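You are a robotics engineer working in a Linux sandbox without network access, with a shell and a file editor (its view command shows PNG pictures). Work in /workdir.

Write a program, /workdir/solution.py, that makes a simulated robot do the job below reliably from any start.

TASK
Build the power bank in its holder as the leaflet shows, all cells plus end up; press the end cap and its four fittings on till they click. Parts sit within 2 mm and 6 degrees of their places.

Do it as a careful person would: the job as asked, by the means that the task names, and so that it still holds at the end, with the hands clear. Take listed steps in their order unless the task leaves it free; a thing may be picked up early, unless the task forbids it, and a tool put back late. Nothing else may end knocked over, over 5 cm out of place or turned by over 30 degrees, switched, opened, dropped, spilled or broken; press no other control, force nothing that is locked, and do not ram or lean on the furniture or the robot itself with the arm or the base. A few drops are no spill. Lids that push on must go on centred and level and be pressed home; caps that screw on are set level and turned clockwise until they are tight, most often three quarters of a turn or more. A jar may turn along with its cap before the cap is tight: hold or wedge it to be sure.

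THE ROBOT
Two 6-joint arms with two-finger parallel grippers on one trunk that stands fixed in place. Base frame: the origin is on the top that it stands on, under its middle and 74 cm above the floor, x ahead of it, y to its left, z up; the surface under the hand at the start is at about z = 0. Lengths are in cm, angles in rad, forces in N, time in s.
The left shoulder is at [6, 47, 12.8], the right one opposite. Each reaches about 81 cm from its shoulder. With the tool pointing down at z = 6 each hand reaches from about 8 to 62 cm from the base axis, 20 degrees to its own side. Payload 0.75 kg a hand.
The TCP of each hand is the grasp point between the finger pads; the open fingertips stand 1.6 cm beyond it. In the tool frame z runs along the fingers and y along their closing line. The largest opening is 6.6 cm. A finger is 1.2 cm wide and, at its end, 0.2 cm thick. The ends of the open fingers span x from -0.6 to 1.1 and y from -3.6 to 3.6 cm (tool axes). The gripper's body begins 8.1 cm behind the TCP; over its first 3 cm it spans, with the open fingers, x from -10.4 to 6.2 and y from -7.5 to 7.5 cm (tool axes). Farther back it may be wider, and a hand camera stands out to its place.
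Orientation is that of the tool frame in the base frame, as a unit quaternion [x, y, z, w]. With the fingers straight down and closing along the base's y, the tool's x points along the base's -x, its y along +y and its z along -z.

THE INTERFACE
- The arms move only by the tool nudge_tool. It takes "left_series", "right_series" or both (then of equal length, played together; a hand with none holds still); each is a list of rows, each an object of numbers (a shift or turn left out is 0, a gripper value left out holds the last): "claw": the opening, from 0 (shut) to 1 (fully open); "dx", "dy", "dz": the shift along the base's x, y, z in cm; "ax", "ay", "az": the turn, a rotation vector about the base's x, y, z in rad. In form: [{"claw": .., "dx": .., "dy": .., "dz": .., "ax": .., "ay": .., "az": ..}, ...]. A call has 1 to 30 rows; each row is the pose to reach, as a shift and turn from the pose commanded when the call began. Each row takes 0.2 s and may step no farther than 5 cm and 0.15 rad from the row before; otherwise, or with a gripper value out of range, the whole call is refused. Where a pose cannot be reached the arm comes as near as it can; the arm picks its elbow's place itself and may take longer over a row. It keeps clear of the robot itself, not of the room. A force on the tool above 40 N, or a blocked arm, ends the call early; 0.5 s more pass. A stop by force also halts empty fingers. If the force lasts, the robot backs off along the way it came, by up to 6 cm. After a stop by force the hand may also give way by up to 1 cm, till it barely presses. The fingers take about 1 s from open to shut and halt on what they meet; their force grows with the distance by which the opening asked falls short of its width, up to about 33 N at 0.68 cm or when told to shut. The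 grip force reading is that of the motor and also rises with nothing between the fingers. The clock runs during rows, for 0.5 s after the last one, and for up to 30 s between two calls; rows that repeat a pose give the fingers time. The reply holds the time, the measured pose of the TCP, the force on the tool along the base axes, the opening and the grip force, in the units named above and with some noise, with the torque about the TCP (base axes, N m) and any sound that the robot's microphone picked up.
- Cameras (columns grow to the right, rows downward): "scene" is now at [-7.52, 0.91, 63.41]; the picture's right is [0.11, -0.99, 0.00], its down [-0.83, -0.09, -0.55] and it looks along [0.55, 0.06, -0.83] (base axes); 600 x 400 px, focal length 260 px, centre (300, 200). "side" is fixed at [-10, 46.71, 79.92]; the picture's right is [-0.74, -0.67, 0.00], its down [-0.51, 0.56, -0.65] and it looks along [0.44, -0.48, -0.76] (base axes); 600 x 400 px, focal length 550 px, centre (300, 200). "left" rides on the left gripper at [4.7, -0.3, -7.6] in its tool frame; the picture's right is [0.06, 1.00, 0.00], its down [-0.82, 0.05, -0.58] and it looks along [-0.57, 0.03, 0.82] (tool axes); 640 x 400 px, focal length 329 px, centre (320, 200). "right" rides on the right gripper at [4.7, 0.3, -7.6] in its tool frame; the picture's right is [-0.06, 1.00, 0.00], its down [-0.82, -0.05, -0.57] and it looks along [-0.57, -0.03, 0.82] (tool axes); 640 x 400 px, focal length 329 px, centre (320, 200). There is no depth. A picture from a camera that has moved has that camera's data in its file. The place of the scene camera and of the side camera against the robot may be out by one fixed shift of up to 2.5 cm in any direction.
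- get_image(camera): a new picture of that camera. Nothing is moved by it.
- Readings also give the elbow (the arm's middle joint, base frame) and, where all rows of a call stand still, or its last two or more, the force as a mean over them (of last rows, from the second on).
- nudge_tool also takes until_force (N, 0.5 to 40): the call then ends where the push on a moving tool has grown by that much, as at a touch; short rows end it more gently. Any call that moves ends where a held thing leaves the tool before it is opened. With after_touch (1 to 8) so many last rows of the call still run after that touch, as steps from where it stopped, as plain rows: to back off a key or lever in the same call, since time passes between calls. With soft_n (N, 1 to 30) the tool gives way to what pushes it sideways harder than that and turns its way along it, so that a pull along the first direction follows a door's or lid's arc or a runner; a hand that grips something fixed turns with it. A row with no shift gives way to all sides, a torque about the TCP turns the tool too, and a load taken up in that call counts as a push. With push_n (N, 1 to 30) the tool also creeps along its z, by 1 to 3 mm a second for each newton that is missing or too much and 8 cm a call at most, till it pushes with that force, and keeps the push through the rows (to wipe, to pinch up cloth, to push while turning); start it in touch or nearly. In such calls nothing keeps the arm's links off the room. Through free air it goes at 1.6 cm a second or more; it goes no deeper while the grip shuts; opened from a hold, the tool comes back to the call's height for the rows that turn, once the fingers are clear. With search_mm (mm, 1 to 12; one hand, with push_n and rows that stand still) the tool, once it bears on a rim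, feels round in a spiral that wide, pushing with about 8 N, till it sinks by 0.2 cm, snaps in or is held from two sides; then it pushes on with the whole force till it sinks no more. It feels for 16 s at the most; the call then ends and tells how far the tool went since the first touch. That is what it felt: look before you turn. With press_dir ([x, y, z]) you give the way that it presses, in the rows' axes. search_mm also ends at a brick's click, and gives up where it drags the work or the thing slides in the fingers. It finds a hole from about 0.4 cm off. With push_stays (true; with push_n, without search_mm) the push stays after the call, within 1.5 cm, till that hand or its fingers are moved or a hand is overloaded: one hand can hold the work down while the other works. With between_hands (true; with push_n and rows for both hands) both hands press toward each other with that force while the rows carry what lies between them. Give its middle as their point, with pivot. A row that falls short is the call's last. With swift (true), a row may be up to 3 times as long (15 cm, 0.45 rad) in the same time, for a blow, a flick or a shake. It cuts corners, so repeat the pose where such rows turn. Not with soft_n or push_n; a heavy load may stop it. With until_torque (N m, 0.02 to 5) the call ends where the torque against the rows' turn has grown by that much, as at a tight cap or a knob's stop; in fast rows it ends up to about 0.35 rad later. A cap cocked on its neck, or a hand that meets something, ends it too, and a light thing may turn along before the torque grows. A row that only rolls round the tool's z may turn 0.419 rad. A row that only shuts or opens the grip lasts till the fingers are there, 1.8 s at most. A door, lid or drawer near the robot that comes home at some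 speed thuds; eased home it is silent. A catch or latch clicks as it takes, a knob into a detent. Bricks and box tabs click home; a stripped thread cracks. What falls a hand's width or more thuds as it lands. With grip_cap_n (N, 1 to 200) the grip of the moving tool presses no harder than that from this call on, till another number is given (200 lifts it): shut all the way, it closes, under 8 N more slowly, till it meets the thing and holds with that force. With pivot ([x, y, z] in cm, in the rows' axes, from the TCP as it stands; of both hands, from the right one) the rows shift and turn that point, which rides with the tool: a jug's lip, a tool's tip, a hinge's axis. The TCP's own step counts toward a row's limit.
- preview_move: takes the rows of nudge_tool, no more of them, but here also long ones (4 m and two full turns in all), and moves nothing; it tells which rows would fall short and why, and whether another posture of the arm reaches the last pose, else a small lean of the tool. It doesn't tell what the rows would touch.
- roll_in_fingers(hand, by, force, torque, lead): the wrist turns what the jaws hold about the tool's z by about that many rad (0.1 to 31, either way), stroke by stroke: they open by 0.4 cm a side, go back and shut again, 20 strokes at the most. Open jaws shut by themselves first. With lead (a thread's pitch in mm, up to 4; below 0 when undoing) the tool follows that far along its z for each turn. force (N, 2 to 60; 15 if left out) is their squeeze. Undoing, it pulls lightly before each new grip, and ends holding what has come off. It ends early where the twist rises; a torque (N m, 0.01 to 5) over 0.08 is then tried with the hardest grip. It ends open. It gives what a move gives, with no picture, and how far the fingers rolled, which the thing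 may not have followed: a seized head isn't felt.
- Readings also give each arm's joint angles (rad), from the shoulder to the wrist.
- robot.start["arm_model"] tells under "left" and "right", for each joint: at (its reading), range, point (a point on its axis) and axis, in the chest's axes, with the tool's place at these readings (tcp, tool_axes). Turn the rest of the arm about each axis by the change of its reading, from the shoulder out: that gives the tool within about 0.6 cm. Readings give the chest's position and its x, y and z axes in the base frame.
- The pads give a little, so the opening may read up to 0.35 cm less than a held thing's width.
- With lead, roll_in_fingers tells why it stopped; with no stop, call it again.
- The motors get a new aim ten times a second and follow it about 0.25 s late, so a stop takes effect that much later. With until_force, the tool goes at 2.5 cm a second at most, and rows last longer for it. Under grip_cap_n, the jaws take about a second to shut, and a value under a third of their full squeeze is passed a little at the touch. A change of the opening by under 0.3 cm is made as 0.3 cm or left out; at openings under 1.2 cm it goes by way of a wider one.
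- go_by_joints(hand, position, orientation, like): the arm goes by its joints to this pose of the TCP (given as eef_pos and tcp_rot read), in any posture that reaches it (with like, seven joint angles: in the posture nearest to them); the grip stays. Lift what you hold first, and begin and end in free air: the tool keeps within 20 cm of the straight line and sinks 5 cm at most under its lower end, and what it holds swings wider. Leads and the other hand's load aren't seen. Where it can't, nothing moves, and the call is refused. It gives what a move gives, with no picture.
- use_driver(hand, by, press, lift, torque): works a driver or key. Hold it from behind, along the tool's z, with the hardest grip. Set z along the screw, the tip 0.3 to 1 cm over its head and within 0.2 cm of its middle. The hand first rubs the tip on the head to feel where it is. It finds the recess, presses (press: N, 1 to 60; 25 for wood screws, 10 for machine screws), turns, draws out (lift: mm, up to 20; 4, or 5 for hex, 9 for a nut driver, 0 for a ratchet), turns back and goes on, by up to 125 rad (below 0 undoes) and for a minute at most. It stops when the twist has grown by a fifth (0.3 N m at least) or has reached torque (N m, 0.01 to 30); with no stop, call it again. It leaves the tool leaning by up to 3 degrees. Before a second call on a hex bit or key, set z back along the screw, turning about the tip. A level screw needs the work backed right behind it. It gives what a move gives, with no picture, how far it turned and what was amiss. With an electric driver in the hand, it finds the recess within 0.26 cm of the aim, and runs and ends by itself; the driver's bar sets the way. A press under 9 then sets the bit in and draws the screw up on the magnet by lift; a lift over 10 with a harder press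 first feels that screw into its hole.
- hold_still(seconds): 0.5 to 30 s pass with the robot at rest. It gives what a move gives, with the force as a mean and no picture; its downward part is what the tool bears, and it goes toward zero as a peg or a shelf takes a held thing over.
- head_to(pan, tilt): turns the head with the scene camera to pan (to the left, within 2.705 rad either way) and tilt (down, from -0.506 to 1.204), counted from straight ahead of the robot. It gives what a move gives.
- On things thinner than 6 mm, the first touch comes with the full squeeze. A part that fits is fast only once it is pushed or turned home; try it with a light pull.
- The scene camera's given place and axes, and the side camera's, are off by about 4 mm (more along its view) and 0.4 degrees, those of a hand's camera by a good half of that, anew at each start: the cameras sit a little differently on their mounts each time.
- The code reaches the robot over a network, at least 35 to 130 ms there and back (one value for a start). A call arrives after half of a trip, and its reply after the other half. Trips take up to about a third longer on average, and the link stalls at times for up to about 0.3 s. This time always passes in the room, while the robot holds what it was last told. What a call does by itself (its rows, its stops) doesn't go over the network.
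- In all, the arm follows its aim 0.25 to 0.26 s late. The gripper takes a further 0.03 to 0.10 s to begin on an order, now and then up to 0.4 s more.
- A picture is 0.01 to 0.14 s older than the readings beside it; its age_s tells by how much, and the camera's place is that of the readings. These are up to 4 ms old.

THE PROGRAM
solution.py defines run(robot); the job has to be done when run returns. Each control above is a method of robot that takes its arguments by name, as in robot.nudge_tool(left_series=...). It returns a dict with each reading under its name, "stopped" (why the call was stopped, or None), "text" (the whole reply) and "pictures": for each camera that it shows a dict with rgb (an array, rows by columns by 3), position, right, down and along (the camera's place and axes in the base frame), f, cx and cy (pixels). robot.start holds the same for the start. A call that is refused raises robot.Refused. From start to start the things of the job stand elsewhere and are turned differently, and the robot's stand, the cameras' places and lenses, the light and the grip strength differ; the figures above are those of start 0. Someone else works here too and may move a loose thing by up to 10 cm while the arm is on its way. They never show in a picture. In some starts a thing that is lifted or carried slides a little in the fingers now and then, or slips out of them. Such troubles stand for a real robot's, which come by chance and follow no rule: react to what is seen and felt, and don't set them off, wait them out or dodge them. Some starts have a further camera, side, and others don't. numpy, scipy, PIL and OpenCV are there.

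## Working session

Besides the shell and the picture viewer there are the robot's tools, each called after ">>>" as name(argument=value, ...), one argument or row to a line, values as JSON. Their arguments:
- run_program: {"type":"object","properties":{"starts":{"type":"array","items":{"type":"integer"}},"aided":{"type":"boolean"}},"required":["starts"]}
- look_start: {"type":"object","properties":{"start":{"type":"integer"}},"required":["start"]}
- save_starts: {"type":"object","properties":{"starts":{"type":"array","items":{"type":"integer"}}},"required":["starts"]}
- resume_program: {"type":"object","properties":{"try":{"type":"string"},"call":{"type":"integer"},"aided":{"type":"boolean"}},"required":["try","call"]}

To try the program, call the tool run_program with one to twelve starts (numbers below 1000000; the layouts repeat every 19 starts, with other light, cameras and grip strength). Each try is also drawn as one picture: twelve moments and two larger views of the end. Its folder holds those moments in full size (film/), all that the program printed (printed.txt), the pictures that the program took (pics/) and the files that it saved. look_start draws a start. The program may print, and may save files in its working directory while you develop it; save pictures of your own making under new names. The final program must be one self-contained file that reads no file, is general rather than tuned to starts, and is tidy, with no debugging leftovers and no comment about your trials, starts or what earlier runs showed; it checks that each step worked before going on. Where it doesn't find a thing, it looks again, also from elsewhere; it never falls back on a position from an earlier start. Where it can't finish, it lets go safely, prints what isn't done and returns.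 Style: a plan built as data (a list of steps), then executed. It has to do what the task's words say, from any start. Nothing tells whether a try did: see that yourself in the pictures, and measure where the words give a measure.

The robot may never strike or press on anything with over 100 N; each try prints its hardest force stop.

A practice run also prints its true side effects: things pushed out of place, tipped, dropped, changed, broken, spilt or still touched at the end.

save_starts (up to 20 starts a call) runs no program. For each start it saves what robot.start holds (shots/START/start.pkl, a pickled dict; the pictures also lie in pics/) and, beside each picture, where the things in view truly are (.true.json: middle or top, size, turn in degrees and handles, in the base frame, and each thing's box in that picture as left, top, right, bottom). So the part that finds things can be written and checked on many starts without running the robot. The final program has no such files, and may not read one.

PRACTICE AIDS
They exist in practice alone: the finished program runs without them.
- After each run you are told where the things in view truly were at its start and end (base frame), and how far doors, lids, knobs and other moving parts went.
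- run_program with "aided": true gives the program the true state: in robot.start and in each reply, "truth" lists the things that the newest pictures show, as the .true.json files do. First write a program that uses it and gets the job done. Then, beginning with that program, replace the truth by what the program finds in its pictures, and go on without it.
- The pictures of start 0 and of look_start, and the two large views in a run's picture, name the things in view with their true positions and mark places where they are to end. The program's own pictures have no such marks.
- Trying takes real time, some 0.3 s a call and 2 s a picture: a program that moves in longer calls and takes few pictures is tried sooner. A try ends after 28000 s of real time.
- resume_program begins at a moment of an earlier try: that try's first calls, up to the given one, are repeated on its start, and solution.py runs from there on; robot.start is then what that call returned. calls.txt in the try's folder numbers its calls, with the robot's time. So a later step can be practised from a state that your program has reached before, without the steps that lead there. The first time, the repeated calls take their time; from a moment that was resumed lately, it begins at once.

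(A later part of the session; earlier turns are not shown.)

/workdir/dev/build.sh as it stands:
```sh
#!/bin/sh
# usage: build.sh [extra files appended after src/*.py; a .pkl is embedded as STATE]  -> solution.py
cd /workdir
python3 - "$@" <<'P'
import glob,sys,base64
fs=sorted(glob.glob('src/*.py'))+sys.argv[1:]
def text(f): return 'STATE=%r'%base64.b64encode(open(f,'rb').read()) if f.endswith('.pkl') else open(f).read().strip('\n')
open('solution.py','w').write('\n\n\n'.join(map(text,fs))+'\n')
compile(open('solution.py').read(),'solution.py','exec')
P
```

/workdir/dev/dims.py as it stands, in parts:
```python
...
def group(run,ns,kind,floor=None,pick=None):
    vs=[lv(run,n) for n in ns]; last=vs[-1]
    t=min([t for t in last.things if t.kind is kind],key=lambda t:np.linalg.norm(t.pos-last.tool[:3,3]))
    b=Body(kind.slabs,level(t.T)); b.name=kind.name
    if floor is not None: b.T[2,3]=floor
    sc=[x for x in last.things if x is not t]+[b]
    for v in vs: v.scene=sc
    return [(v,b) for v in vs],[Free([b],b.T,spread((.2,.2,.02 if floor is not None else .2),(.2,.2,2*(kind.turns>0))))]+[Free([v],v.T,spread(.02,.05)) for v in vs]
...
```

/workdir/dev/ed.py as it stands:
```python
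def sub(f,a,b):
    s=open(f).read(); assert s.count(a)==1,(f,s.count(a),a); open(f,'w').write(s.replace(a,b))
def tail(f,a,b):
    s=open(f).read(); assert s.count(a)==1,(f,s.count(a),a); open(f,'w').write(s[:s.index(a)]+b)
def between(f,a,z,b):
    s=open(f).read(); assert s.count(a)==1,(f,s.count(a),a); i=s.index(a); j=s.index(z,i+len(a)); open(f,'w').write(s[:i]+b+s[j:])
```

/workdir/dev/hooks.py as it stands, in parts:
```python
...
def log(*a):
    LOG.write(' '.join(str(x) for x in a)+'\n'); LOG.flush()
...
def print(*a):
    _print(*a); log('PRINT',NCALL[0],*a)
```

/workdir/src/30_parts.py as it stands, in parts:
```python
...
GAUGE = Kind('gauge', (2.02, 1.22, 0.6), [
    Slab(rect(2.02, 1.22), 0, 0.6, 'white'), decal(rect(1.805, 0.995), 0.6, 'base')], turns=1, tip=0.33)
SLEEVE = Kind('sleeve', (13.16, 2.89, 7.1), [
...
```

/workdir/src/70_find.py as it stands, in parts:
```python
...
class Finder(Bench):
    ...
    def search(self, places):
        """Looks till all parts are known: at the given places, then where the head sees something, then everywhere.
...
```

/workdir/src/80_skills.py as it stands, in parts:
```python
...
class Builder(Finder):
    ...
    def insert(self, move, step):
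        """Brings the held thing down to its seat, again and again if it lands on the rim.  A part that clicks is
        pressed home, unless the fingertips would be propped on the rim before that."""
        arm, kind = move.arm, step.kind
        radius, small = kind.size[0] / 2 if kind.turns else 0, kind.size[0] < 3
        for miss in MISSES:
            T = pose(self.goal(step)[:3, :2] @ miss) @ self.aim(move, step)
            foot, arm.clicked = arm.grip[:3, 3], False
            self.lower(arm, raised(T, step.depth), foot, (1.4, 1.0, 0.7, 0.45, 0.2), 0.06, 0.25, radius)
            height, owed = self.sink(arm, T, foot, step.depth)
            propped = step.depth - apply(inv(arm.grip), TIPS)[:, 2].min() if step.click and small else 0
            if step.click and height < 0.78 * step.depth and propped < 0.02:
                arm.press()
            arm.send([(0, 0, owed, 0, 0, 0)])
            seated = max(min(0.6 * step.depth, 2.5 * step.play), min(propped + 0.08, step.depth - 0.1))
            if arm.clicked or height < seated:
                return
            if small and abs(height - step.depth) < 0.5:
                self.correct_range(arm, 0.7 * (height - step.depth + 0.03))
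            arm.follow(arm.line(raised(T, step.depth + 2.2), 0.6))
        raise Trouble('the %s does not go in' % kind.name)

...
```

```bash
cd /workdir && grep -v "creep\|stops so far" runs/038_start141/log.txt | awk '/STEP 9/{p=1} /STEP 10/{p=0} p' | grep -v "locate.*board\|  grip.*True" | cut -c1-150; grep -v "creep\|stops so far\|locate" runs/038_start141/log.txt | awk '/STEP 12/{p=1} /STEP 13/{p=0} p' | cut -c1-150
```

```text
STEP 9 gauge 694 time 842 cpu 73
 PICK 694 gauge left [45.68  7.85  1.33] tilt 0 gap 1.4 tool z [ 0.   -0.1  -0.99]
  locate 696 gauge agree 0.97 moved [ 0.5 -0.1  0. ] mm [ 0.   0.  -0.6] deg at [45.73  7.84  1.03] tilt 0.1
  locate 698 gauge agree 0.92 moved [-0.6  0.8  0.8] mm [ 0.1 -0.2 -0.1] deg at [45.66  7.92  1.11] tilt 0.2
  locate 698 gauge agree 0.92 moved [0.1 0.6 0.8] mm [ 0.8 -0.8  0.1] deg at [45.67  7.97  1.19] tilt 1.3
  locate 698 gauge agree 0.92 moved [0.1 0.3 0.5] mm [ 0. -0. -0.] deg at [45.66  7.87  1.05] tilt 0.1
  locate 701 gauge agree 0.98 moved [0.2 0.7 0.3] mm [ 0.2 -0.  -0.1] deg at [45.67  7.94  1.08] tilt 0.3
  jaws [ 0.6 -0.2 -0.4] mm [-0.2 -0.3  0.1] deg w 1.07
  tips in part [0.14 0.27]
  SINK 749 from [0.5 0.3 4.4] mm [-0.3  0.3  0.3] deg rests 0.15 owed 0.40 now [ 0.6 -0.4  1.5] mm [-0.7  0.1  0.3] deg
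  RANGE -0.05
  SINK 766 from [0.2 0.3 4.1] mm [-0.1  0.1  0.5] deg rests 0.24 owed 0.42 now [ 0.1 -0.8  2.4] mm [-0.6 -0.1  0.5] deg
  RANGE 0.01
  SINK 783 from [0.2 0.3 4.5] mm [-0.1  0.3  0. ] deg rests 0.23 owed 0.39 now [ 0.6 -0.5  2.3] mm [-0.6  0.1  0.1] deg
  RANGE 0.01
  SINK 800 from [-0.   0.5  3.7] mm [-0.1  0.4  0.4] deg rests 0.24 owed 0.47 now [ 0.5 -0.7  2.4] mm [-0.7  0.1  0.3] deg
  RANGE 0.01
  SINK 818 from [0.1 0.1 5.1] mm [ 0.  -0.   0.3] deg rests 0.17 owed 0.48 now [ 0.3 -0.3  1.7] mm [-0.7 -0.3  0.5] deg
  RANGE -0.03
  SINK 835 from [ 0.4 -0.1  4.7] mm [-0.3  0.2  0.5] deg rests 0.25 owed 0.40 now [ 0.1 -0.4  2.5] mm [-0.7 -0.1  0.4] deg
  RANGE 0.02
  SINK 859 from [ 0.3 -0.1  5.3] mm [-0.4  0.2  0.4] deg rests 0.22 owed 0.34 now [ 0.3 -0.3  2.2] mm [-0.7 -0.   0.4] deg
  RANGE -0.00
  SINK 890 from [ 0.1 -0.3  5.1] mm [-0.5 -0.1 -0.1] deg rests 0.29 owed 0.38 now [-0.3  0.1  2.9] mm [-1.  -0.3  0.1] deg
  RANGE 0.05
  SINK 915 from [ 0.5 -0.2  5.9] mm [-0.6 -0.2  0.1] deg rests 0.13 owed 0.47 now [-0.  -0.6  1.3] mm [-1.  -0.2  0. ] deg
  jaws [-0.2 -0.   0.2] mm [-0.2  0.2  0.1] deg w 2.08
  locate 920 gauge agree 0.87 moved [ 1.3 -0.6  0.1] mm [-0.  -0.  -0.2] deg at [30.31 -2.16  8.62] tilt 0.2
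  locate 922 gauge agree 0.90 moved [-0.   0.3 -0.1] mm [-0. -0. -0.] deg at [30.31 -2.12  8.61] tilt 0.2
  locate 922 gauge agree 0.96 moved [0.2 0.1 0.2] mm [ 0.6 -0.2 -0.3] deg at [30.33 -2.11  8.63] tilt 0.7
RESULT gauge True [-0.1  0.2  0.2] mm [ 0.2  0.6 -0.3] deg
SAVED s9.pkl call 922
STEP 12 red button 1040 time 1301 cpu 103
 PICK 1040 red button right [17.83  7.8   0.6 ] tilt 0 gap 1.4 tool z [-0. -0. -1.]
  jaws [ 0.  -0.1  0.2] mm [0. 0. 0.] deg w 1.15
  grip 1061 True agree 0.81 moved [0.1 0.1 0.3] mm [-0.   0.1 -0. ] deg w 1.15
  tips in part [0.57 0.59]
  grip 1063 True agree 0.94 moved [-0.1 -0.  -0.2] mm [ 0.  -0.2  0. ] deg w 1.15
  grip 1065 True agree 0.94 moved [0.  0.  0.1] mm [-0. -0. -0.] deg w 1.15
  grip 1068 True agree 0.94 moved [-0.1 -0.  -0.1] mm [ 0.  -0.1  0. ] deg w 1.15
  SINK 1084 from [-0.3 -0.2  8.4] mm [-0.2 -0.6 -0.1] deg rests 0.44 owed 0.49 now [0.9 0.7 4.4] mm [ 0.3 -0.9 -0. ] deg
  RANGE -0.06
  grip 1088 True agree 0.93 moved [0.  0.  0.1] mm [-0.  -0.1 -0. ] deg w 1.15
  grip 1090 True agree 0.93 moved [0. 0. 0.] mm [-0. -0. -0.] deg w 1.15
  grip 1093 True agree 0.94 moved [-0.1 -0.  -0.1] mm [ 0.  -0.1  0. ] deg w 1.15
  SINK 1101 from [ 0.2 -0.1  7.7] mm [ 0.1 -0.5  0.2] deg rests 0.52 owed 0.39 now [0.3 0.1 5.2] mm [ 0.6 -0.8  0.2] deg
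  RANGE 0.00
  grip 1105 True agree 1.00 moved [0.  0.  0.1] mm [-0.  -0.2 -0. ] deg w 1.15
  grip 1107 True agree 0.93 moved [0.  0.  0.1] mm [-0.  0. -0.] deg w 1.15
  grip 1110 True agree 0.93 moved [-0.1 -0.  -0.1] mm [ 0.  -0.1  0. ] deg w 1.15
  SINK 1118 from [-0.1 -0.2  7. ] mm [-0.  -0.   0.1] deg rests 0.55 owed 0.45 now [0.3 0.4 5.5] mm [ 0.   0.1 -0. ] deg
  RANGE 0.02
  grip 1122 True agree 0.98 moved [0. 0. 0.] mm [-0.  -0.2 -0. ] deg w 1.15
  grip 1124 True agree 0.94 moved [0.  0.  0.1] mm [-0.  0. -0.] deg w 1.15
  grip 1127 True agree 1.00 moved [-0.  -0.  -0.1] mm [ 0.  -0.1  0. ] deg w 1.15
  SINK 1136 from [0.5 0.2 8. ] mm [0.4 0.1 0. ] deg rests 0.52 owed 0.41 now [0.1 0.1 5.2] mm [ 1.  -0.3 -0. ] deg
  RANGE 0.00
  grip 1140 True agree 0.93 moved [0. 0. 0.] mm [-0.  -0.1 -0. ] deg w 1.15
  grip 1142 True agree 0.94 moved [-0.  0.  0.] mm [-0. -0. -0.] deg w 1.15
  grip 1145 True agree 1.00 moved [-0.  -0.  -0.1] mm [ 0. -0.  0.] deg w 1.15
  SINK 1168 from [0.2 0.5 8.7] mm [ 0.2  0.1 -0.3] deg rests 0.51 owed 0.45 now [0.4 0.1 5.1] mm [ 0.2 -0.1 -0.3] deg
  RANGE -0.01
  grip 1172 True agree 0.98 moved [ 0.1 -0.   0. ] mm [-0.  -0.1 -0. ] deg w 1.12
  grip 1174 True agree 0.94 moved [0.  0.  0.1] mm [-0. -0. -0.] deg w 1.12
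  grip 1177 True agree 0.93 moved [-0.1 -0.  -0.1] mm [ 0. -0.  0.] deg w 1.12
  SINK 1188 from [ 0.2 -0.1  7.1] mm [-0.2 -0.2 -0.3] deg rests 0.04 owed 0.53 now [0.3 0.1 0.4] mm [ 0.4 -0.6 -0.2] deg
  jaws [ 1.1 -0.4 -0. ] mm [ 0.   0.2 -0.1] deg w 2.05
RESULT red button True [-0.2 -0.3  1.8] mm [ 0.1 -0.2  0.1] deg
 PUSHHOME 1195
   call 1202 {} {'heard': 'snap'} F [2.7, 5.0, 12.4]
  SINK 1204 from [-0.4 -0.7  4.6] mm [ 0.2 -0.2  0.1] deg rests 0.11 owed 0.42 now [ 0.6 -0.2  1.1] mm [ 0.3 -0.6  0. ] deg
  PRESS -1 steps, clicked True [0. 0. 0.] mm [0. 0. 0.] deg
RESULT red button True [-0.  -0.3  0.6] mm [ 0.2 -0.1 -0.1] deg
SAVED s12.pkl call 1210
```

```bash
cd /workdir && python3 - <<'EOF'
import glob,re,collections,numpy as np
d=collections.defaultdict(list)
for f in sorted(glob.glob('/workdir/runs/02[89]_*/log.txt')+glob.glob('/workdir/runs/031_*/log.txt')+glob.glob('/workdir/runs/03[78]_*/log.txt')):
    k=None;n=0;last=''
    for l in open(f):
        m=re.match(r'STEP \d+ (.*?) \d+ time',l)
        if m or l.startswith('PRINT') and 'built' in l:
            if k: d[k].append((n,f.split('/')[-2]))
            k=m.group(1) if m else None; n=0
        if l.startswith((' SETDOWN',' PUSHHOME')): last='s'
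        if l.startswith('  SINK'):
            n+=last!='s'; last=''
for k,v in d.items():
    c=collections.Counter(n for n,_ in v); print('%-14s'%k,sorted(c.items()),[r for n,r in v if n>=3])
EOF
```

```text
cell           [(1, 292), (2, 7), (3, 1)] ['037_start134']
spacer         [(1, 47), (2, 2), (3, 1)] ['028_start89']
contact strip  [(1, 50)] []
board          [(1, 48), (2, 1)] []
gauge          [(1, 47), (5, 1), (9, 1)] ['038_start140', '038_start141']
sleeve         [(1, 45), (2, 4)] []
end cap        [(1, 48), (2, 1)] []
red button     [(1, 45), (2, 1), (3, 2), (6, 1)] ['031_start121', '037_start132', '038_start141']
yellow lens    [(1, 43), (2, 3), (3, 1), (4, 2)] ['028_start76', '028_start92', '037_start129']
port cover     [(1, 91), (2, 4), (19, 1)] ['029_start103']
```

```bash
cd /workdir && python3 - <<'EOF'
import glob,re,collections,numpy as np
out=[]
for f in sorted(glob.glob('/workdir/runs/02[6-9]_*/log.txt')+glob.glob('/workdir/runs/031_*/log.txt')+glob.glob('/workdir/runs/03[78]_*/log.txt')):
    k=None;tip=None;r=[]
    for l in open(f):
        m=re.match(r'STEP \d+ (.*?) \d+ time',l)
        if m: k=m.group(1)
        if k!='gauge': continue
        m=re.match(r'  tips in part \[(.*?)\]',l)
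        if m: tip=[float(x) for x in m.group(1).split()]
        m=re.search(r'rests (-?[\d.]+)',l)
        if m: r.append(float(m.group(1)))
    if tip: out.append((min(tip),max(tip),r,f.split('/')[-2]))
for o in sorted(out): print(o)
EOF
```

```text
(0.14, 0.27, [0.15, 0.24, 0.23, 0.24, 0.17, 0.25, 0.22, 0.29, 0.13], '038_start141')
(0.15, 0.15, [0.12], '029_start99')
(0.16, 0.16, [0.12], '031_start117')
(0.18, 0.19, [0.07], '038_start137')
(0.18, 0.29, [0.16, 0.18, 0.18, 0.31, 0.1], '038_start140')
(0.18, 0.31, [0.15], '038_start135')
(0.2, 0.21, [0.08], '038_start138')
(0.2, 0.21, [0.09], '028_start93')
(0.2, 0.21, [0.1], '026_start48')
(0.2, 0.42, [0.1], '037_start130')
(0.21, 0.45, [0.11], '028_start94')
(0.22, 0.23, [0.03], '037_start131')
(0.22, 0.23, [0.04], '028_start79')
(0.22, 0.23, [0.06], '031_start118')
(0.22, 0.23, [0.1], '027_start58')
(0.22, 0.32, [0.09], '031_start121')
(0.22, 0.33, [0.08], '029_start103')
(0.23, 0.35, [0.04], '031_start122')
(0.23, 0.44, [0.1], '031_start123')
(0.25, 0.27, [0.08], '027_start67')
(0.25, 0.37, [0.0], '031_start116')
(0.26, 0.26, [0.05], '038_start136')
(0.26, 0.27, [0.06], '028_start81')
(0.26, 0.36, [0.05], '028_start87')
(0.26, 0.37, [0.02], '037_start129')
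(0.27, 0.39, [0.04], '037_start128')
(0.27, 0.49, [0.04], '027_start63')
(0.28, 0.52, [0.02], '031_start127')
(0.29, 0.42, [0.03], '029_start102')
(0.3, 0.33, [0.0], '037_start134')
(0.3, 0.52, [0.02], '026_start26')
(0.3, 0.53, [0.01], '028_start92')
(0.3, 0.53, [0.04], '038_start142')
(0.31, 0.32, [0.0], '029_start105')
(0.31, 0.33, [0.02], '029_start100')
(0.31, 0.54, [0.02], '028_start85')
(0.31, 0.55, [-0.02], '026_start37')
(0.32, 0.33, [0.01], '031_start124')
(0.32, 0.42, [0.05], '027_start65')
(0.33, 0.34, [0.02], '029_start96')
(0.33, 0.44, [0.0], '028_start91')
(0.33, 0.56, [-0.0], '037_start132')
(0.34, 0.36, [-0.1], '027_start61')
(0.34, 0.45, [-0.02], '028_start76')
(0.34, 0.45, [-0.0], '028_start88')
(0.36, 0.48, [-0.06], '029_start95')
(0.36, 0.57, [0.01], '031_start120')
(0.37, 0.57, [0.1], '029_start101')
(0.39, 0.4, [0.01], '031_start119')
(0.39, 0.4, [0.02], '029_start115')
(0.41, 0.53, [-0.0], '029_start114')
(0.42, 0.43, [-0.03], '026_start39')
(0.42, 0.64, [-0.09], '029_start108')
(0.44, 0.55, [-0.02], '027_start59')
(0.44, 0.57, [0.02], '037_start133')
(0.45, 0.56, [-0.03], '029_start97')
(0.45, 0.57, [0.01], '028_start90')
(0.45, 0.66, [0.02], '028_start89')
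(0.52, 0.75, [-0.04], '038_start139')
```

```bash
cd /workdir && cat > /tmp/e8.py <<'EOF'
import sys; sys.path.insert(0,'dev')
from ed import *
sub('src/80_skills.py','''TIPS)[:, 2].min() if step.click and small else 0''','''TIPS)[:, 2].min() if small else 0''')
sub('src/80_skills.py','''min(propped + 0.08, step.depth - 0.1))''','''min(propped + 0.1, 0.8 * step.depth))''')
sub('src/30_parts.py','''turns=1, tip=0.33)''','''turns=1, tip=0.36)''')
EOF
python3 /tmp/e8.py && sed -n '/def insert/,/def push_home/p' src/80_skills.py && dev/build.sh dev/hooks.py && echo built && rm -rf keep/src_039 && cp -r src keep/src_039
```

```text
    def insert(self, move, step):
        """Brings the held thing down to its seat, again and again if it lands on the rim.  A part that clicks is
        pressed home, unless the fingertips would be propped on the rim before that."""
        arm, kind = move.arm, step.kind
        radius, small = kind.size[0] / 2 if kind.turns else 0, kind.size[0] < 3
        for miss in MISSES:
            T = pose(self.goal(step)[:3, :2] @ miss) @ self.aim(move, step)
            foot, arm.clicked = arm.grip[:3, 3], False
            self.lower(arm, raised(T, step.depth), foot, (1.4, 1.0, 0.7, 0.45, 0.2), 0.06, 0.25, radius)
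            height, owed = self.sink(arm, T, foot, step.depth)
            propped = step.depth - apply(inv(arm.grip), TIPS)[:, 2].min() if small else 0
            if step.click and height < 0.78 * step.depth and propped < 0.02:
                arm.press()
            arm.send([(0, 0, owed, 0, 0, 0)])
            seated = max(min(0.6 * step.depth, 2.5 * step.play), min(propped + 0.1, 0.8 * step.depth))
            if arm.clicked or height < seated:
                return
            if small and abs(height - step.depth) < 0.5:
                self.correct_range(arm, 0.7 * (height - step.depth + 0.03))
            arm.follow(arm.line(raised(T, step.depth + 2.2), 0.6))
        raise Trouble('the %s does not go in' % kind.name)

    def push_home(self, move, step):
built
```

>>> run_program(
  starts=[143,144,145,146,147,148,149,150],
)

```text
start 143: the program ran to its end; ended at 1266 s after 1042 calls; force stops 0; side effects: none; picture: runs/039_start143/film.png
truly, at the start (base frame, cm): purple cell middle [7.9, 21.4, 0.9], turned 92.0 degrees; purple cell middle [7.9, 18.0, 0.9], turned -93.0 degrees; purple cell middle [5.1, -13.3, 3.3], turned 132.0 degrees; purple cell middle [22.9, 24.9, 3.6], turned -45.0 degrees; purple cell middle [22.0, 16.0, 3.9], turned -90.0 degrees; purple cell middle [22.0, 11.8, 3.9], turned -90.0 degrees; orange cell spacer middle [25.3, 29.2, 1.0], turned -2.0 degrees; contact strip middle [35.8, 23.5, 1.1], turned -92.0 degrees; green charge board middle [29.8, 7.5, 1.4], turned -88.0 degrees; charge gauge middle [35.8, 7.5, 1.3], turned -90.0 degrees; blue aluminium sleeve middle [34.7, -20.8, 3.8], turned -69.0 degrees; white end cap middle [27.8, -21.5, 1.5], turned -90.0 degrees; rubber port cover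 middle [20.5, -25.6, 0.9], turned -74.0 degrees; rubber port cover middle [16.2, -18.8, 0.9], turned 167.0 degrees; red power button middle [16.8, -12.2, 0.9], turned -10.0 degrees; yellow torch lens middle [10.0, -6.3, 0.6], turned 32.0 degrees
truly, at the end (base frame, cm): purple cell middle [20.3, 1.4, 4.7], turned 159.0 degrees; purple cell middle [20.3, 3.5, 4.7], turned -32.0 degrees; purple cell middle [20.3, -4.7, 4.7], turned 108.0 degrees; purple cell middle [20.3, -6.8, 4.7], turned -68.0 degrees; purple cell middle [20.3, -2.7, 4.7], turned -114.0 degrees; purple cell middle [20.3, -0.6, 4.7], turned -112.0 degrees; orange cell spacer middle [20.3, -1.6, 8.0], turned -89.0 degrees; contact strip middle [20.3, -1.6, 8.3], turned -89.0 degrees; green charge board middle [20.3, -1.6, 8.9], turned -89.0 degrees; charge gauge middle [20.3, -2.4, 8.9], turned -89.0 degrees; blue aluminium sleeve middle [20.3, -1.6, 6.0], turned -89.0 degrees; white end cap middle [20.3, -1.6, 9.9], turned -89.0 degrees; rubber port cover middle [20.2, 2.8, 10.5], turned -89.0 degrees; rubber port cover middle [20.3, 0.4, 10.5], turned 91.0 degrees; red power button middle [20.3, -4.9, 10.5], turned 27.0 degrees; yellow torch lens middle [20.4, -6.6, 10.5], turned 8.0 degrees
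The power bank is built.

start 144: the program ran to its end; ended at 1081 s after 932 calls; force stops 0; side effects: none; picture: runs/039_start144/film.png
truly, at the start (base frame, cm): purple cell middle [26.6, 20.2, 3.9], turned -90.0 degrees; purple cell middle [14.9, 16.8, 3.3], turned 73.0 degrees; purple cell middle [18.1, 14.7, 0.9], turned 87.0 degrees; purple cell middle [32.0, 20.2, 3.9], turned -90.0 degrees; purple cell middle [32.0, 16.0, 3.9], turned -90.0 degrees; purple cell middle [32.2, -13.3, 3.6], turned 129.0 degrees; orange cell spacer middle [39.4, 26.9, 1.0], turned 97.0 degrees; contact strip middle [45.8, 23.5, 1.1], turned -92.0 degrees; green charge board middle [39.8, 7.5, 1.4], turned -88.0 degrees; charge gauge middle [45.8, 7.5, 1.3], turned -90.0 degrees; blue aluminium sleeve middle [45.4, -19.3, 3.8], turned 58.0 degrees; white end cap middle [37.8, -21.5, 1.5], turned -90.0 degrees; rubber port cover middle [16.1, -12.0, 0.6], turned 36.0 degrees; rubber port cover middle [23.2, -26.4, 0.9], turned -119.0 degrees; red power button middle [29.2, -23.2, 0.9], turned 66.0 degrees; yellow torch lens middle [21.0, -1.4, 0.6], turned -57.0 degrees
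truly, at the end (base frame, cm): purple cell middle [30.3, -4.6, 4.7], turned -114.0 degrees; purple cell middle [30.3, 1.6, 4.7], turned 79.0 degrees; purple cell middle [30.3, 3.6, 4.7], turned 176.0 degrees; purple cell middle [30.3, -0.5, 4.7], turned -114.0 degrees; purple cell middle [30.3, -2.5, 4.7], turned -114.0 degrees; purple cell middle [30.3, -6.6, 4.7], turned 165.0 degrees; orange cell spacer middle [30.3, -1.5, 8.0], turned 90.0 degrees; contact strip middle [30.3, -1.5, 8.3], turned -90.0 degrees; green charge board middle [30.3, -1.5, 8.9], turned -90.0 degrees; charge gauge middle [30.4, -2.2, 8.9], turned -90.0 degrees; blue aluminium sleeve middle [30.2, -1.4, 6.0], turned 90.0 degrees; white end cap middle [30.3, -1.5, 9.9], turned -90.0 degrees; rubber port cover middle [30.3, 0.5, 10.5], turned 90.0 degrees; rubber port cover middle [30.3, 2.9, 10.5], turned -90.0 degrees; red power button middle [30.3, -4.8, 10.5], turned 102.0 degrees; yellow torch lens middle [30.3, -6.5, 10.5], turned -111.0 degrees
The power bank is built.

start 145: the program ran to its end; ended at 1286 s after 1096 calls; force stops 0; side effects: none; picture: runs/039_start145/film.png
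truly, at the start (base frame, cm): purple cell middle [15.6, 12.4, 3.3], turned -88.0 degrees; purple cell middle [26.6, 16.0, 3.9], turned -90.0 degrees; purple cell middle [22.8, 6.0, 3.6], turned 177.0 degrees; purple cell middle [37.3, 36.4, 0.9], turned 179.0 degrees; purple cell middle [32.0, 16.0, 3.9], turned -90.0 degrees; purple cell middle [32.0, 11.8, 3.9], turned -90.0 degrees; orange cell spacer middle [39.8, 23.5, 1.0], turned -88.0 degrees; contact strip middle [45.8, 23.5, 1.1], turned -92.0 degrees; green charge board middle [39.8, 7.5, 1.4], turned -88.0 degrees; charge gauge middle [45.8, 7.5, 1.3], turned -90.0 degrees; blue aluminium sleeve middle [46.6, -15.9, 3.8], turned 116.0 degrees; white end cap middle [37.8, -21.5, 1.5], turned -90.0 degrees; rubber port cover middle [23.3, -3.9, 0.9], turned 108.0 degrees; rubber port cover middle [24.2, -20.6, 0.9], turned -74.0 degrees; red power button middle [9.7, -1.4, 0.6], turned -27.0 degrees; yellow torch lens middle [23.6, -9.0, 0.9], turned 0.0 degrees
truly, at the end (base frame, cm): purple cell middle [30.2, 1.5, 4.7], turned -81.0 degrees; purple cell middle [30.3, -0.5, 4.7], turned -113.0 degrees; purple cell middle [30.3, -6.7, 4.7], turned -176.0 degrees; purple cell middle [30.3, 3.6, 4.7], turned -48.0 degrees; purple cell middle [30.3, -4.6, 4.7], turned -114.0 degrees; purple cell middle [30.3, -2.6, 4.7], turned -112.0 degrees; orange cell spacer middle [30.3, -1.5, 8.0], turned -89.0 degrees; contact strip middle [30.3, -1.5, 8.3], turned -89.0 degrees; green charge board middle [30.3, -1.5, 8.9], turned -89.0 degrees; charge gauge middle [30.3, -2.3, 8.9], turned -89.0 degrees; blue aluminium sleeve middle [30.3, -1.5, 6.0], turned 91.0 degrees; white end cap middle [30.3, -1.5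, 9.9], turned -89.0 degrees; rubber port cover middle [30.2, 0.5, 10.5], turned -89.0 degrees; rubber port cover middle [30.2, 2.9, 10.5], turned -89.0 degrees; red power button middle [30.3, -4.8, 10.5], turned 40.0 degrees; yellow torch lens middle [30.4, -6.5, 10.5], turned 64.0 degrees
The power bank is built.

start 146: the program ran to its end; ended at 1336 s after 1142 calls; force stops 0; side effects: none; picture: runs/039_start146/film.png
truly, at the start (base frame, cm): purple cell middle [17.3, 18.6, 0.9], turned 91.0 degrees; purple cell middle [26.6, 16.0, 3.9], turned -90.0 degrees; purple cell middle [22.4, -10.4, 3.6], turned 13.0 degrees; purple cell middle [32.0, 20.2, 3.9], turned -90.0 degrees; purple cell middle [32.0, 16.0, 3.9], turned -90.0 degrees; purple cell middle [32.0, 11.8, 3.9], turned -90.0 degrees; orange cell spacer middle [33.2, 31.3, 1.0], turned 44.0 degrees; contact strip middle [45.8, 23.5, 1.1], turned -92.0 degrees; green charge board middle [39.8, 7.5, 1.4], turned -88.0 degrees; charge gauge middle [45.8, 7.5, 1.3], turned -90.0 degrees; blue aluminium sleeve middle [48.0, -13.6, 3.8], turned -94.0 degrees; white end cap middle [37.8, -21.5, 1.5], turned -90.0 degrees; rubber port cover middle [13.1, -18.6, 0.6], turned -69.0 degrees; rubber port cover middle [21.1, -6.9, 0.5], turned 104.0 degrees; red power button middle [14.0, -10.0, 0.6], turned -73.0 degrees; yellow torch lens middle [19.3, 7.9, 0.6], turned 114.0 degrees
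truly, at the end (base frame, cm): purple cell middle [30.3, 3.5, 4.7], turned 78.0 degrees; purple cell middle [30.3, -0.6, 4.7], turned -113.0 degrees; purple cell middle [30.3, -6.7, 4.7], turned 18.0 degrees; purple cell middle [30.3, 1.5, 4.7], turned -114.0 degrees; purple cell middle [30.4, -2.6, 4.7], turned -115.0 degrees; purple cell middle [30.3, -4.7, 4.7], turned -114.0 degrees; orange cell spacer middle [30.3, -1.6, 8.0], turned 90.0 degrees; contact strip middle [30.3, -1.5, 8.3], turned -90.0 degrees; green charge board middle [30.3, -1.5, 8.9], turned -90.0 degrees; charge gauge middle [30.3, -2.3, 8.9], turned -90.0 degrees; blue aluminium sleeve middle [30.3, -1.6, 6.0], turned -90.0 degrees; white end cap middle [30.3, -1.5, 9.9], turned -90.0 degrees; rubber port cover middle [30.4, 2.9, 10.5], turned -90.0 degrees; rubber port cover middle [30.3, 0.5, 10.5], turned -90.0 degrees; red power button middle [30.3, -4.8, 10.5], turned -68.0 degrees; yellow torch lens middle [30.3, -6.5, 10.5], turned 120.0 degrees
the cell has slipped in the fingers; trying again
The power bank is built.

start 147: the program ran to its end; ended at 612 s after 441 calls; force stops 0; side effects: none; picture: runs/039_start147/film.png
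truly, at the start (base frame, cm): purple cell middle [8.9, 17.9, 3.3], turned 133.0 degrees; purple cell middle [8.2, 9.2, 3.3], turned -173.0 degrees; purple cell middle [16.9, -4.8, 3.3], turned -132.0 degrees; purple cell middle [53.5, 32.1, 0.9], turned -89.0 degrees; purple cell middle [32.0, 16.0, 3.9], turned -90.0 degrees; purple cell middle [32.0, 11.8, 3.9], turned -90.0 degrees; orange cell spacer middle [31.6, 28.9, 1.0], turned 154.0 degrees; contact strip middle [45.8, 23.5, 1.1], turned -92.0 degrees; green charge board middle [39.8, 7.5, 1.4], turned -88.0 degrees; charge gauge middle [45.8, 7.5, 1.3], turned -90.0 degrees; blue aluminium sleeve middle [43.9, -18.8, 3.8], turned -92.0 degrees; white end cap middle [37.8, -21.5, 1.5], turned -90.0 degrees; rubber port cover middle [26.1, -19.6, 0.9], turned -25.0 degrees; rubber port cover middle [23.2, -4.7, 0.9], turned -110.0 degrees; red power button middle [27.8, -24.2, 0.9], turned -144.0 degrees; yellow torch lens middle [24.1, -10.4, 0.9], turned 149.0 degrees
truly, at the end (base frame, cm): purple cell middle [30.3, 1.5, 4.7], turned 138.0 degrees; purple cell middle [30.2, -6.7, 4.7], turned 166.0 degrees; purple cell middle [30.3, -4.6, 4.7], turned -127.0 degrees; purple cell middle [56.8, 28.1, 0.9], turned 113.0 degrees; purple cell middle [30.3, -2.6, 4.7], turned -115.0 degrees; purple cell middle [30.2, -0.5, 4.7], turned -114.0 degrees; orange cell spacer middle [31.6, 28.9, 1.0], turned 154.0 degrees; contact strip middle [45.8, 23.5, 1.1], turned -92.0 degrees; green charge board middle [39.8, 7.5, 1.4], turned -88.0 degrees; charge gauge middle [45.8, 7.5, 1.3], turned -90.0 degrees; blue aluminium sleeve middle [43.9, -18.8, 3.8], turned -92.0 degrees; white end cap middle [37.8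, -21.5, 1.5], turned -90.0 degrees; rubber port cover middle [26.1, -19.6, 0.9], turned -25.0 degrees; rubber port cover middle [23.2, -4.7, 0.9], turned -110.0 degrees; red power button middle [27.8, -24.2, 0.9], turned -144.0 degrees; yellow torch lens middle [24.1, -10.4, 0.9], turned 149.0 degrees
the cell is not where it was; trying again
there is no way to grip the cell; trying again
there is no way to grip the cell; trying again
there is no way to grip the cell; trying again
there is no way to grip the cell; trying again
there is no way to grip the cell; trying again
there is no way to grip the cell; trying again
there is no way to grip the cell; trying again
Stopped: too many tries have failed.  Not done: cell, spacer, contact strip, board, gauge, sleeve, end cap, red button, yellow lens, port cover, port cover.

start 148: the program ran to its end; ended at 4023 s after 2805 calls; force stops 0; side effects: none; picture: runs/039_start148/film.png
truly, at the start (base frame, cm): purple cell middle [22.3, 22.7, 3.6], turned 161.0 degrees; purple cell middle [17.6, 15.9, 0.9], turned 92.0 degrees; purple cell middle [22.4, -2.4, 3.6], turned -174.0 degrees; purple cell middle [49.7, 23.7, 3.6], turned 166.0 degrees; purple cell middle [32.0, 16.0, 3.9], turned -90.0 degrees; purple cell middle [32.0, 11.8, 3.9], turned -90.0 degrees; orange cell spacer middle [37.0, 27.3, 1.0], turned 167.0 degrees; contact strip middle [45.8, 23.5, 1.1], turned -92.0 degrees; green charge board middle [39.8, 7.5, 1.4], turned -88.0 degrees; charge gauge middle [45.8, 7.5, 1.3], turned -90.0 degrees; blue aluminium sleeve middle [47.3, -15.3, 3.8], turned -108.0 degrees; white end cap middle [37.8, -21.5, 1.5], turned -90.0 degrees; rubber port cover middle [14.9, -1.1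, 0.6], turned 118.0 degrees; rubber port cover middle [12.9, -19.8, 0.6], turned -120.0 degrees; red power button middle [27.9, -17.6, 0.9], turned 136.0 degrees; yellow torch lens middle [23.9, -8.6, 0.9], turned -115.0 degrees
truly, at the end (base frame, cm): purple cell middle [30.4, -0.6, 4.7], turned 137.0 degrees; purple cell middle [30.4, 3.6, 4.7], turned -99.0 degrees; purple cell middle [30.4, -6.7, 4.7], turned -168.0 degrees; purple cell middle [30.4, 1.5, 4.7], turned 115.0 degrees; purple cell middle [30.4, -2.6, 4.7], turned -115.0 degrees; purple cell middle [30.3, -4.6, 4.7], turned -113.0 degrees; orange cell spacer middle [30.4, -1.5, 8.0], turned 90.0 degrees; contact strip middle [30.4, -1.5, 8.3], turned -90.0 degrees; green charge board middle [38.0, 3.4, 0.6], turned -88.0 degrees; charge gauge middle [45.8, 7.5, 1.3], turned -90.0 degrees; blue aluminium sleeve middle [47.3, -15.3, 3.8], turned -108.0 degrees; white end cap middle [37.8, -21.5, 1.5], turned -90.0 degrees; rubber port cover middle [14.9, -1.1, 0.6], turned 118.0 degrees; rubber port cover middle [12.9, -19.8, 0.6], turned -120.0 degrees; red power button middle [27.9, -17.6, 0.9], turned 136.0 degrees; yellow torch lens middle [23.9, -8.6, 0.9], turned -115.0 degrees
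the left arm was stopped: stopped in row 6 (left hand): the held thing left the tool; the commanded pose is now the measured one; trying again
the left arm was stopped: stopped in row 6 (left hand): the held thing left the tool; the commanded pose is now the measured one; trying again
the board is nowhere to be seen; trying again
the board is nowhere to be seen; trying again
the board is nowhere to be seen; trying again
the board is nowhere to be seen; trying again
the board is nowhere to be seen; trying again
the board is nowhere to be seen; trying again
the board is nowhere to be seen; trying again
Stopped: too many tries have failed.  Not done: board, gauge, sleeve, end cap, red button, yellow lens, port cover, port cover.

start 149: the program ran to its end; ended at 1215 s after 1078 calls; force stops 0; side effects: none; picture: runs/039_start149/film.png
truly, at the start (base frame, cm): purple cell middle [26.6, 20.2, 3.9], turned -90.0 degrees; purple cell middle [12.4, 17.5, 3.3], turned 155.0 degrees; purple cell middle [22.5, 4.4, 3.6], turned -107.0 degrees; purple cell middle [53.5, 27.2, 0.9], turned -89.0 degrees; purple cell middle [32.0, 16.0, 3.9], turned -90.0 degrees; purple cell middle [32.0, 11.8, 3.9], turned -90.0 degrees; orange cell spacer middle [32.8, 26.9, 1.0], turned 179.0 degrees; contact strip middle [45.8, 23.5, 1.1], turned -92.0 degrees; green charge board middle [39.8, 7.5, 1.4], turned -88.0 degrees; charge gauge middle [45.8, 7.5, 1.3], turned -90.0 degrees; blue aluminium sleeve middle [45.3, -21.5, 3.8], turned -92.0 degrees; white end cap middle [37.8, -21.5, 1.5], turned -90.0 degrees; rubber port cover middle [24.4, -25.2, 0.9], turned 84.0 degrees; rubber port cover middle [24.2, -21.1, 0.9], turned 133.0 degrees;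 red power button middle [20.9, -8.1, 0.6], turned -28.0 degrees; yellow torch lens middle [19.2, 5.7, 0.6], turned 110.0 degrees
truly, at the end (base frame, cm): purple cell middle [30.3, -2.5, 4.7], turned -113.0 degrees; purple cell middle [30.3, 1.6, 4.7], turned 162.0 degrees; purple cell middle [30.3, -6.6, 4.7], turned -104.0 degrees; purple cell middle [30.3, 3.6, 4.7], turned 70.0 degrees; purple cell middle [30.3, -0.5, 4.7], turned -114.0 degrees; purple cell middle [30.3, -4.6, 4.7], turned -114.0 degrees; orange cell spacer middle [30.3, -1.5, 8.0], turned 90.0 degrees; contact strip middle [30.3, -1.5, 8.3], turned -90.0 degrees; green charge board middle [30.3, -1.5, 8.9], turned -90.0 degrees; charge gauge middle [30.3, -2.3, 8.9], turned -89.0 degrees; blue aluminium sleeve middle [30.3, -1.5, 6.0], turned -90.0 degrees; white end cap middle [30.3, -1.5, 9.9], turned -90.0 degrees; rubber port cover middle [30.3, 2.9, 10.5], turned 90.0 degrees; rubber port cover middle [30.3, 0.5, 10.5], turned 90.0 degrees; red power button middle [30.3, -4.8, 10.5], turned 8.0 degrees; yellow torch lens middle [30.3, -6.5, 10.5], turned 117.0 degrees
The power bank is built.

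start 150: the program ran to its end; ended at 1146 s after 996 calls; force stops 0; side effects: none; picture: runs/039_start150/film.png
truly, at the start (base frame, cm): purple cell middle [10.9, 21.5, 3.3], turned 100.0 degrees; purple cell middle [5.7, 11.3, 3.3], turned -149.0 degrees; purple cell middle [13.9, -4.5, 3.6], turned -110.0 degrees; purple cell middle [17.4, 29.7, 3.6], turned -156.0 degrees; purple cell middle [22.0, 16.0, 3.9], turned -90.0 degrees; purple cell middle [22.0, 11.8, 3.9], turned -90.0 degrees; orange cell spacer middle [27.2, 24.5, 1.0], turned 83.0 degrees; contact strip middle [35.8, 23.5, 1.1], turned -92.0 degrees; green charge board middle [29.8, 7.5, 1.4], turned -88.0 degrees; charge gauge middle [35.8, 7.5, 1.3], turned -90.0 degrees; blue aluminium sleeve middle [35.3, -21.5, 3.8], turned -92.0 degrees; white end cap middle [27.8, -21.5, 1.5], turned -90.0 degrees; rubber port cover middle [11.9, -19.8, 0.9], turned 138.0 degrees; rubber port cover middle [12.1, -15.0, 0.9], turned 137.0 degrees; red power button middle [15.0, -23.9, 0.9], turned -76.0 degrees; yellow torch lens middle [16.7, -17.6, 0.9], turned 11.0 degrees
truly, at the end (base frame, cm): purple cell middle [20.3, 1.5, 4.7], turned 167.0 degrees; purple cell middle [20.3, -4.6, 4.7], turned -171.0 degrees; purple cell middle [20.3, -6.6, 4.7], turned -104.0 degrees; purple cell middle [20.3, 3.6, 4.7], turned -90.0 degrees; purple cell middle [20.3, -2.6, 4.7], turned -115.0 degrees; purple cell middle [20.3, -0.5, 4.7], turned -113.0 degrees; orange cell spacer middle [20.3, -1.5, 8.0], turned 90.0 degrees; contact strip middle [20.3, -1.5, 8.3], turned -90.0 degrees; green charge board middle [20.3, -1.5, 8.9], turned -90.0 degrees; charge gauge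 middle [20.4, -2.3, 8.9], turned -89.0 degrees; blue aluminium sleeve middle [20.3, -1.5, 6.0], turned -90.0 degrees; white end cap middle [20.3, -1.5, 9.9], turned -89.0 degrees; rubber port cover middle [20.3, 0.5, 10.5], turned 91.0 degrees; rubber port cover middle [20.3, 2.9, 10.5], turned 91.0 degrees; red power button middle [20.3, -4.8, 10.5], turned -73.0 degrees; yellow torch lens middle [20.4, -6.5, 10.5], turned 4.0 degrees
the yellow lens is not where it was; trying again
The power bank is built.
```

```bash
cd /workdir; grep -v "creep\|stops so far" runs/039_start147/log.txt | awk '/STEP 5/{p=1} p' | head -24 | cut -c1-150; echo; grep -v "creep\|stops so far" runs/039_start148/log.txt | grep -B12 -A22 "held thing left" | grep -v "locate" | cut -c1-150 | head -70
```

```text
STEP 5 cell 405 time 519 cpu 49
  locate 408 cell agree 0.86 moved [ 0.6  0.3 -0.5] mm [ 0.  -0.2  0.8] deg at [56.52 32.32  0.95] tilt 89.7
  POLES [408] tilt 90 [[None], [4.49]]
 PICK 408 cell left [53.27 32.26  0.97] tilt 90 gap 1.4 tool z [ 0. -0. -1.]
  locate 411 cell agree 0.64 moved [ 0.   0.6 -0.4] mm [ 0.  -0.2 -0.2] deg at [50.02 32.26  0.95] tilt 90.1
  locate 413 cell agree 0.30 moved [ 0.2  0.  -0.4] mm [ 0.  -0.2 -0.1] deg at [50.04 32.26  0.91] tilt 89.9
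PRINT 413 the cell is not where it was; trying again
EXAMINE [53.29 32.31  1.  ] left [416, 418]
  locate 418 mat agree 0.97 moved [-0.1 -0.3 -0. ] mm [-0.  0.  0.] deg at [35.37 -1.24  0.3 ] tilt 0.0
  FOUND cell [56.48 28.23  1.04] z 1.01 tilt 89 yaw -67 ['0.68', '0.79']
SEARCHED time 538 cpu 50
SAVED f418.pkl call 418
  locate 421 cell agree 0.69 moved [ 1.1  1.5 -0.3] mm [ 0.1 -0.2  0.3] deg at [59.59 29.62  0.97] tilt 89.7
  POLES [421] tilt 90 [[None], [7.49]]
PRINT 421 there is no way to grip the cell; trying again
  locate 425 cell agree 0.69 moved [-1.  -1.4 -0.2] mm [ 0.1 -0.2  0. ] deg at [53.5  26.96  0.99] tilt 90.1
  POLES [425] tilt 90 [[None], [1.06]]
PRINT 425 there is no way to grip the cell; trying again
  locate 428 cell agree 0.75 moved [ 0.4 -0.1 -0.1] mm [ 0.1 -0.2  0. ] deg at [53.53 26.96  0.97] tilt 89.9
  POLES [428] tilt 90 [[None], [1.01]]
PRINT 428 there is no way to grip the cell; trying again
  locate 431 cell agree 0.69 moved [ 0.2  0.3 -0.2] mm [ 0.1 -0.1 -0. ] deg at [53.56 26.99  0.95] tilt 89.8
  POLES [431] tilt 90 [[None], [1.05]]
PRINT 431 there is no way to grip the cell; trying again

  POLES [404] tilt 91 [[None], [1.01]]
 PICK 404 cell left [17.78 16.12  1.07] tilt 91 gap 1.4 tool z [ 0.71  0.03 -0.71]
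  POLES [406, 408, 411] tilt 91 [[None, None, None], [None, None, None]]
  jaws [ 0.1 -0.  -0.1] mm [ 0.  0. -0.] deg w 1.69
  grip 419 True agree 0.89 moved [0.4 0.1 0.3] mm [-0.1 -0.1  0.1] deg w 1.69
  tips in part [4.49 5.24]
 SETDOWN 419 cell [14. 12.  0.]
   call 420 {} {'stopped': 'stopped in row 6 (left hand): the held thing left the tool; the commanded pose is now the measured one', 'stopped in row 6
PRINT 420 the left arm was stopped: stopped in row 6 (left hand): the held thing left the tool; the commanded pose is now the measured one; trying aga
EXAMINE [19.22 20.04  1.  ] left [422, 424]
  FOUND cell [18.2  16.45  0.85] z 0.79 tilt 89 yaw -108 ['0.13', '0.74']
SEARCHED time 505 cpu 54
SAVED f424.pkl call 424
  POLES [426] tilt 89 [[None], [6.45]]
 PICK 426 cell left [18.   16.62  0.82] tilt 91 gap 1.4 tool z [-0.67  0.21 -0.71]
  POLES [428, 430, 433] tilt 90 [[7.82, 8.9, 18.31], [None, None, None]]
  jaws [0.1 0.1 0. ] mm [ 0.1 -0.   0.1] deg w 1.69
  grip 441 True agree 1.00 moved [-0.1  0.  -0.1] mm [-0.4 -1.1 -0.4] deg w 1.69
  tips in part [5.16 4.39]
 SETDOWN 441 cell [14. 12.  0.]
  grip 444 True agree 0.89 moved [ 0.2 -0.1  0.1] mm [0.3 1.  0.3] deg w 1.69
  SINK 451 from [ 0.3 -1.5  6. ] mm [-0.8 -0.3  0. ] deg rests -0.05 owed 0.24 now [ 0.3  0.6 -0.5] mm [-0.6 -0.4 -0. ] deg
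  jaws [-0.1  0.1  0.2] mm [ 0.1  0.  -0. ] deg w 3.4
 PICK 454 cell left [14.03 12.06  3.25] tilt 0 gap 1.4 tool z [ 0.04 -0.17 -0.98]
--
RESULT contact strip True [-0.2  0.2  0.5] mm [-1.6  0.4  0.1] deg
SAVED s7.pkl call 578
STEP 8 board 578 time 662 cpu 66
 PICK 578 board left [39.81  8.    1.44] tilt 0 gap 1.4 tool z [ 0.01 -0.1  -0.99]
  jaws [ 0.1 -0.2  0.2] mm [-0.   0.   0.1] deg w 1.89
  grip 593 True agree 0.88 moved [-0.2  0.1  0.7] mm [-0.2 -0.7  0.4] deg w 1.89
  tips in part [-0.07  0.02]
   call 594 {} {'stopped': 'stopped in row 6 (left hand): the held thing left the tool; the commanded pose is now the measured one', 'stopped in row 6
PRINT 594 the left arm was stopped: stopped in row 6 (left hand): the held thing left the tool; the commanded pose is now the measured one; trying aga
EXAMINE [34.33  2.68  1.  ] left [596, 598]
OVERVIEW 600
EXAMINE [37.88  7.9   1.  ] left [602, 604]
EXAMINE [38.   -1.06  1.  ] right [607, 609]
EXAMINE [38.35  3.6   1.  ] left [612, 614]
EXAMINE [34.21 10.94  1.  ] left [616, 618]
EXAMINE [28.91 10.85  1.  ] left [620, 622]
EXAMINE [25.34 12.69  1.  ] left [624, 626]
EXAMINE [25.24 19.97  1.  ] left [628, 630]
EXAMINE [28.03 22.87  1.  ] left [632, 634]
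```

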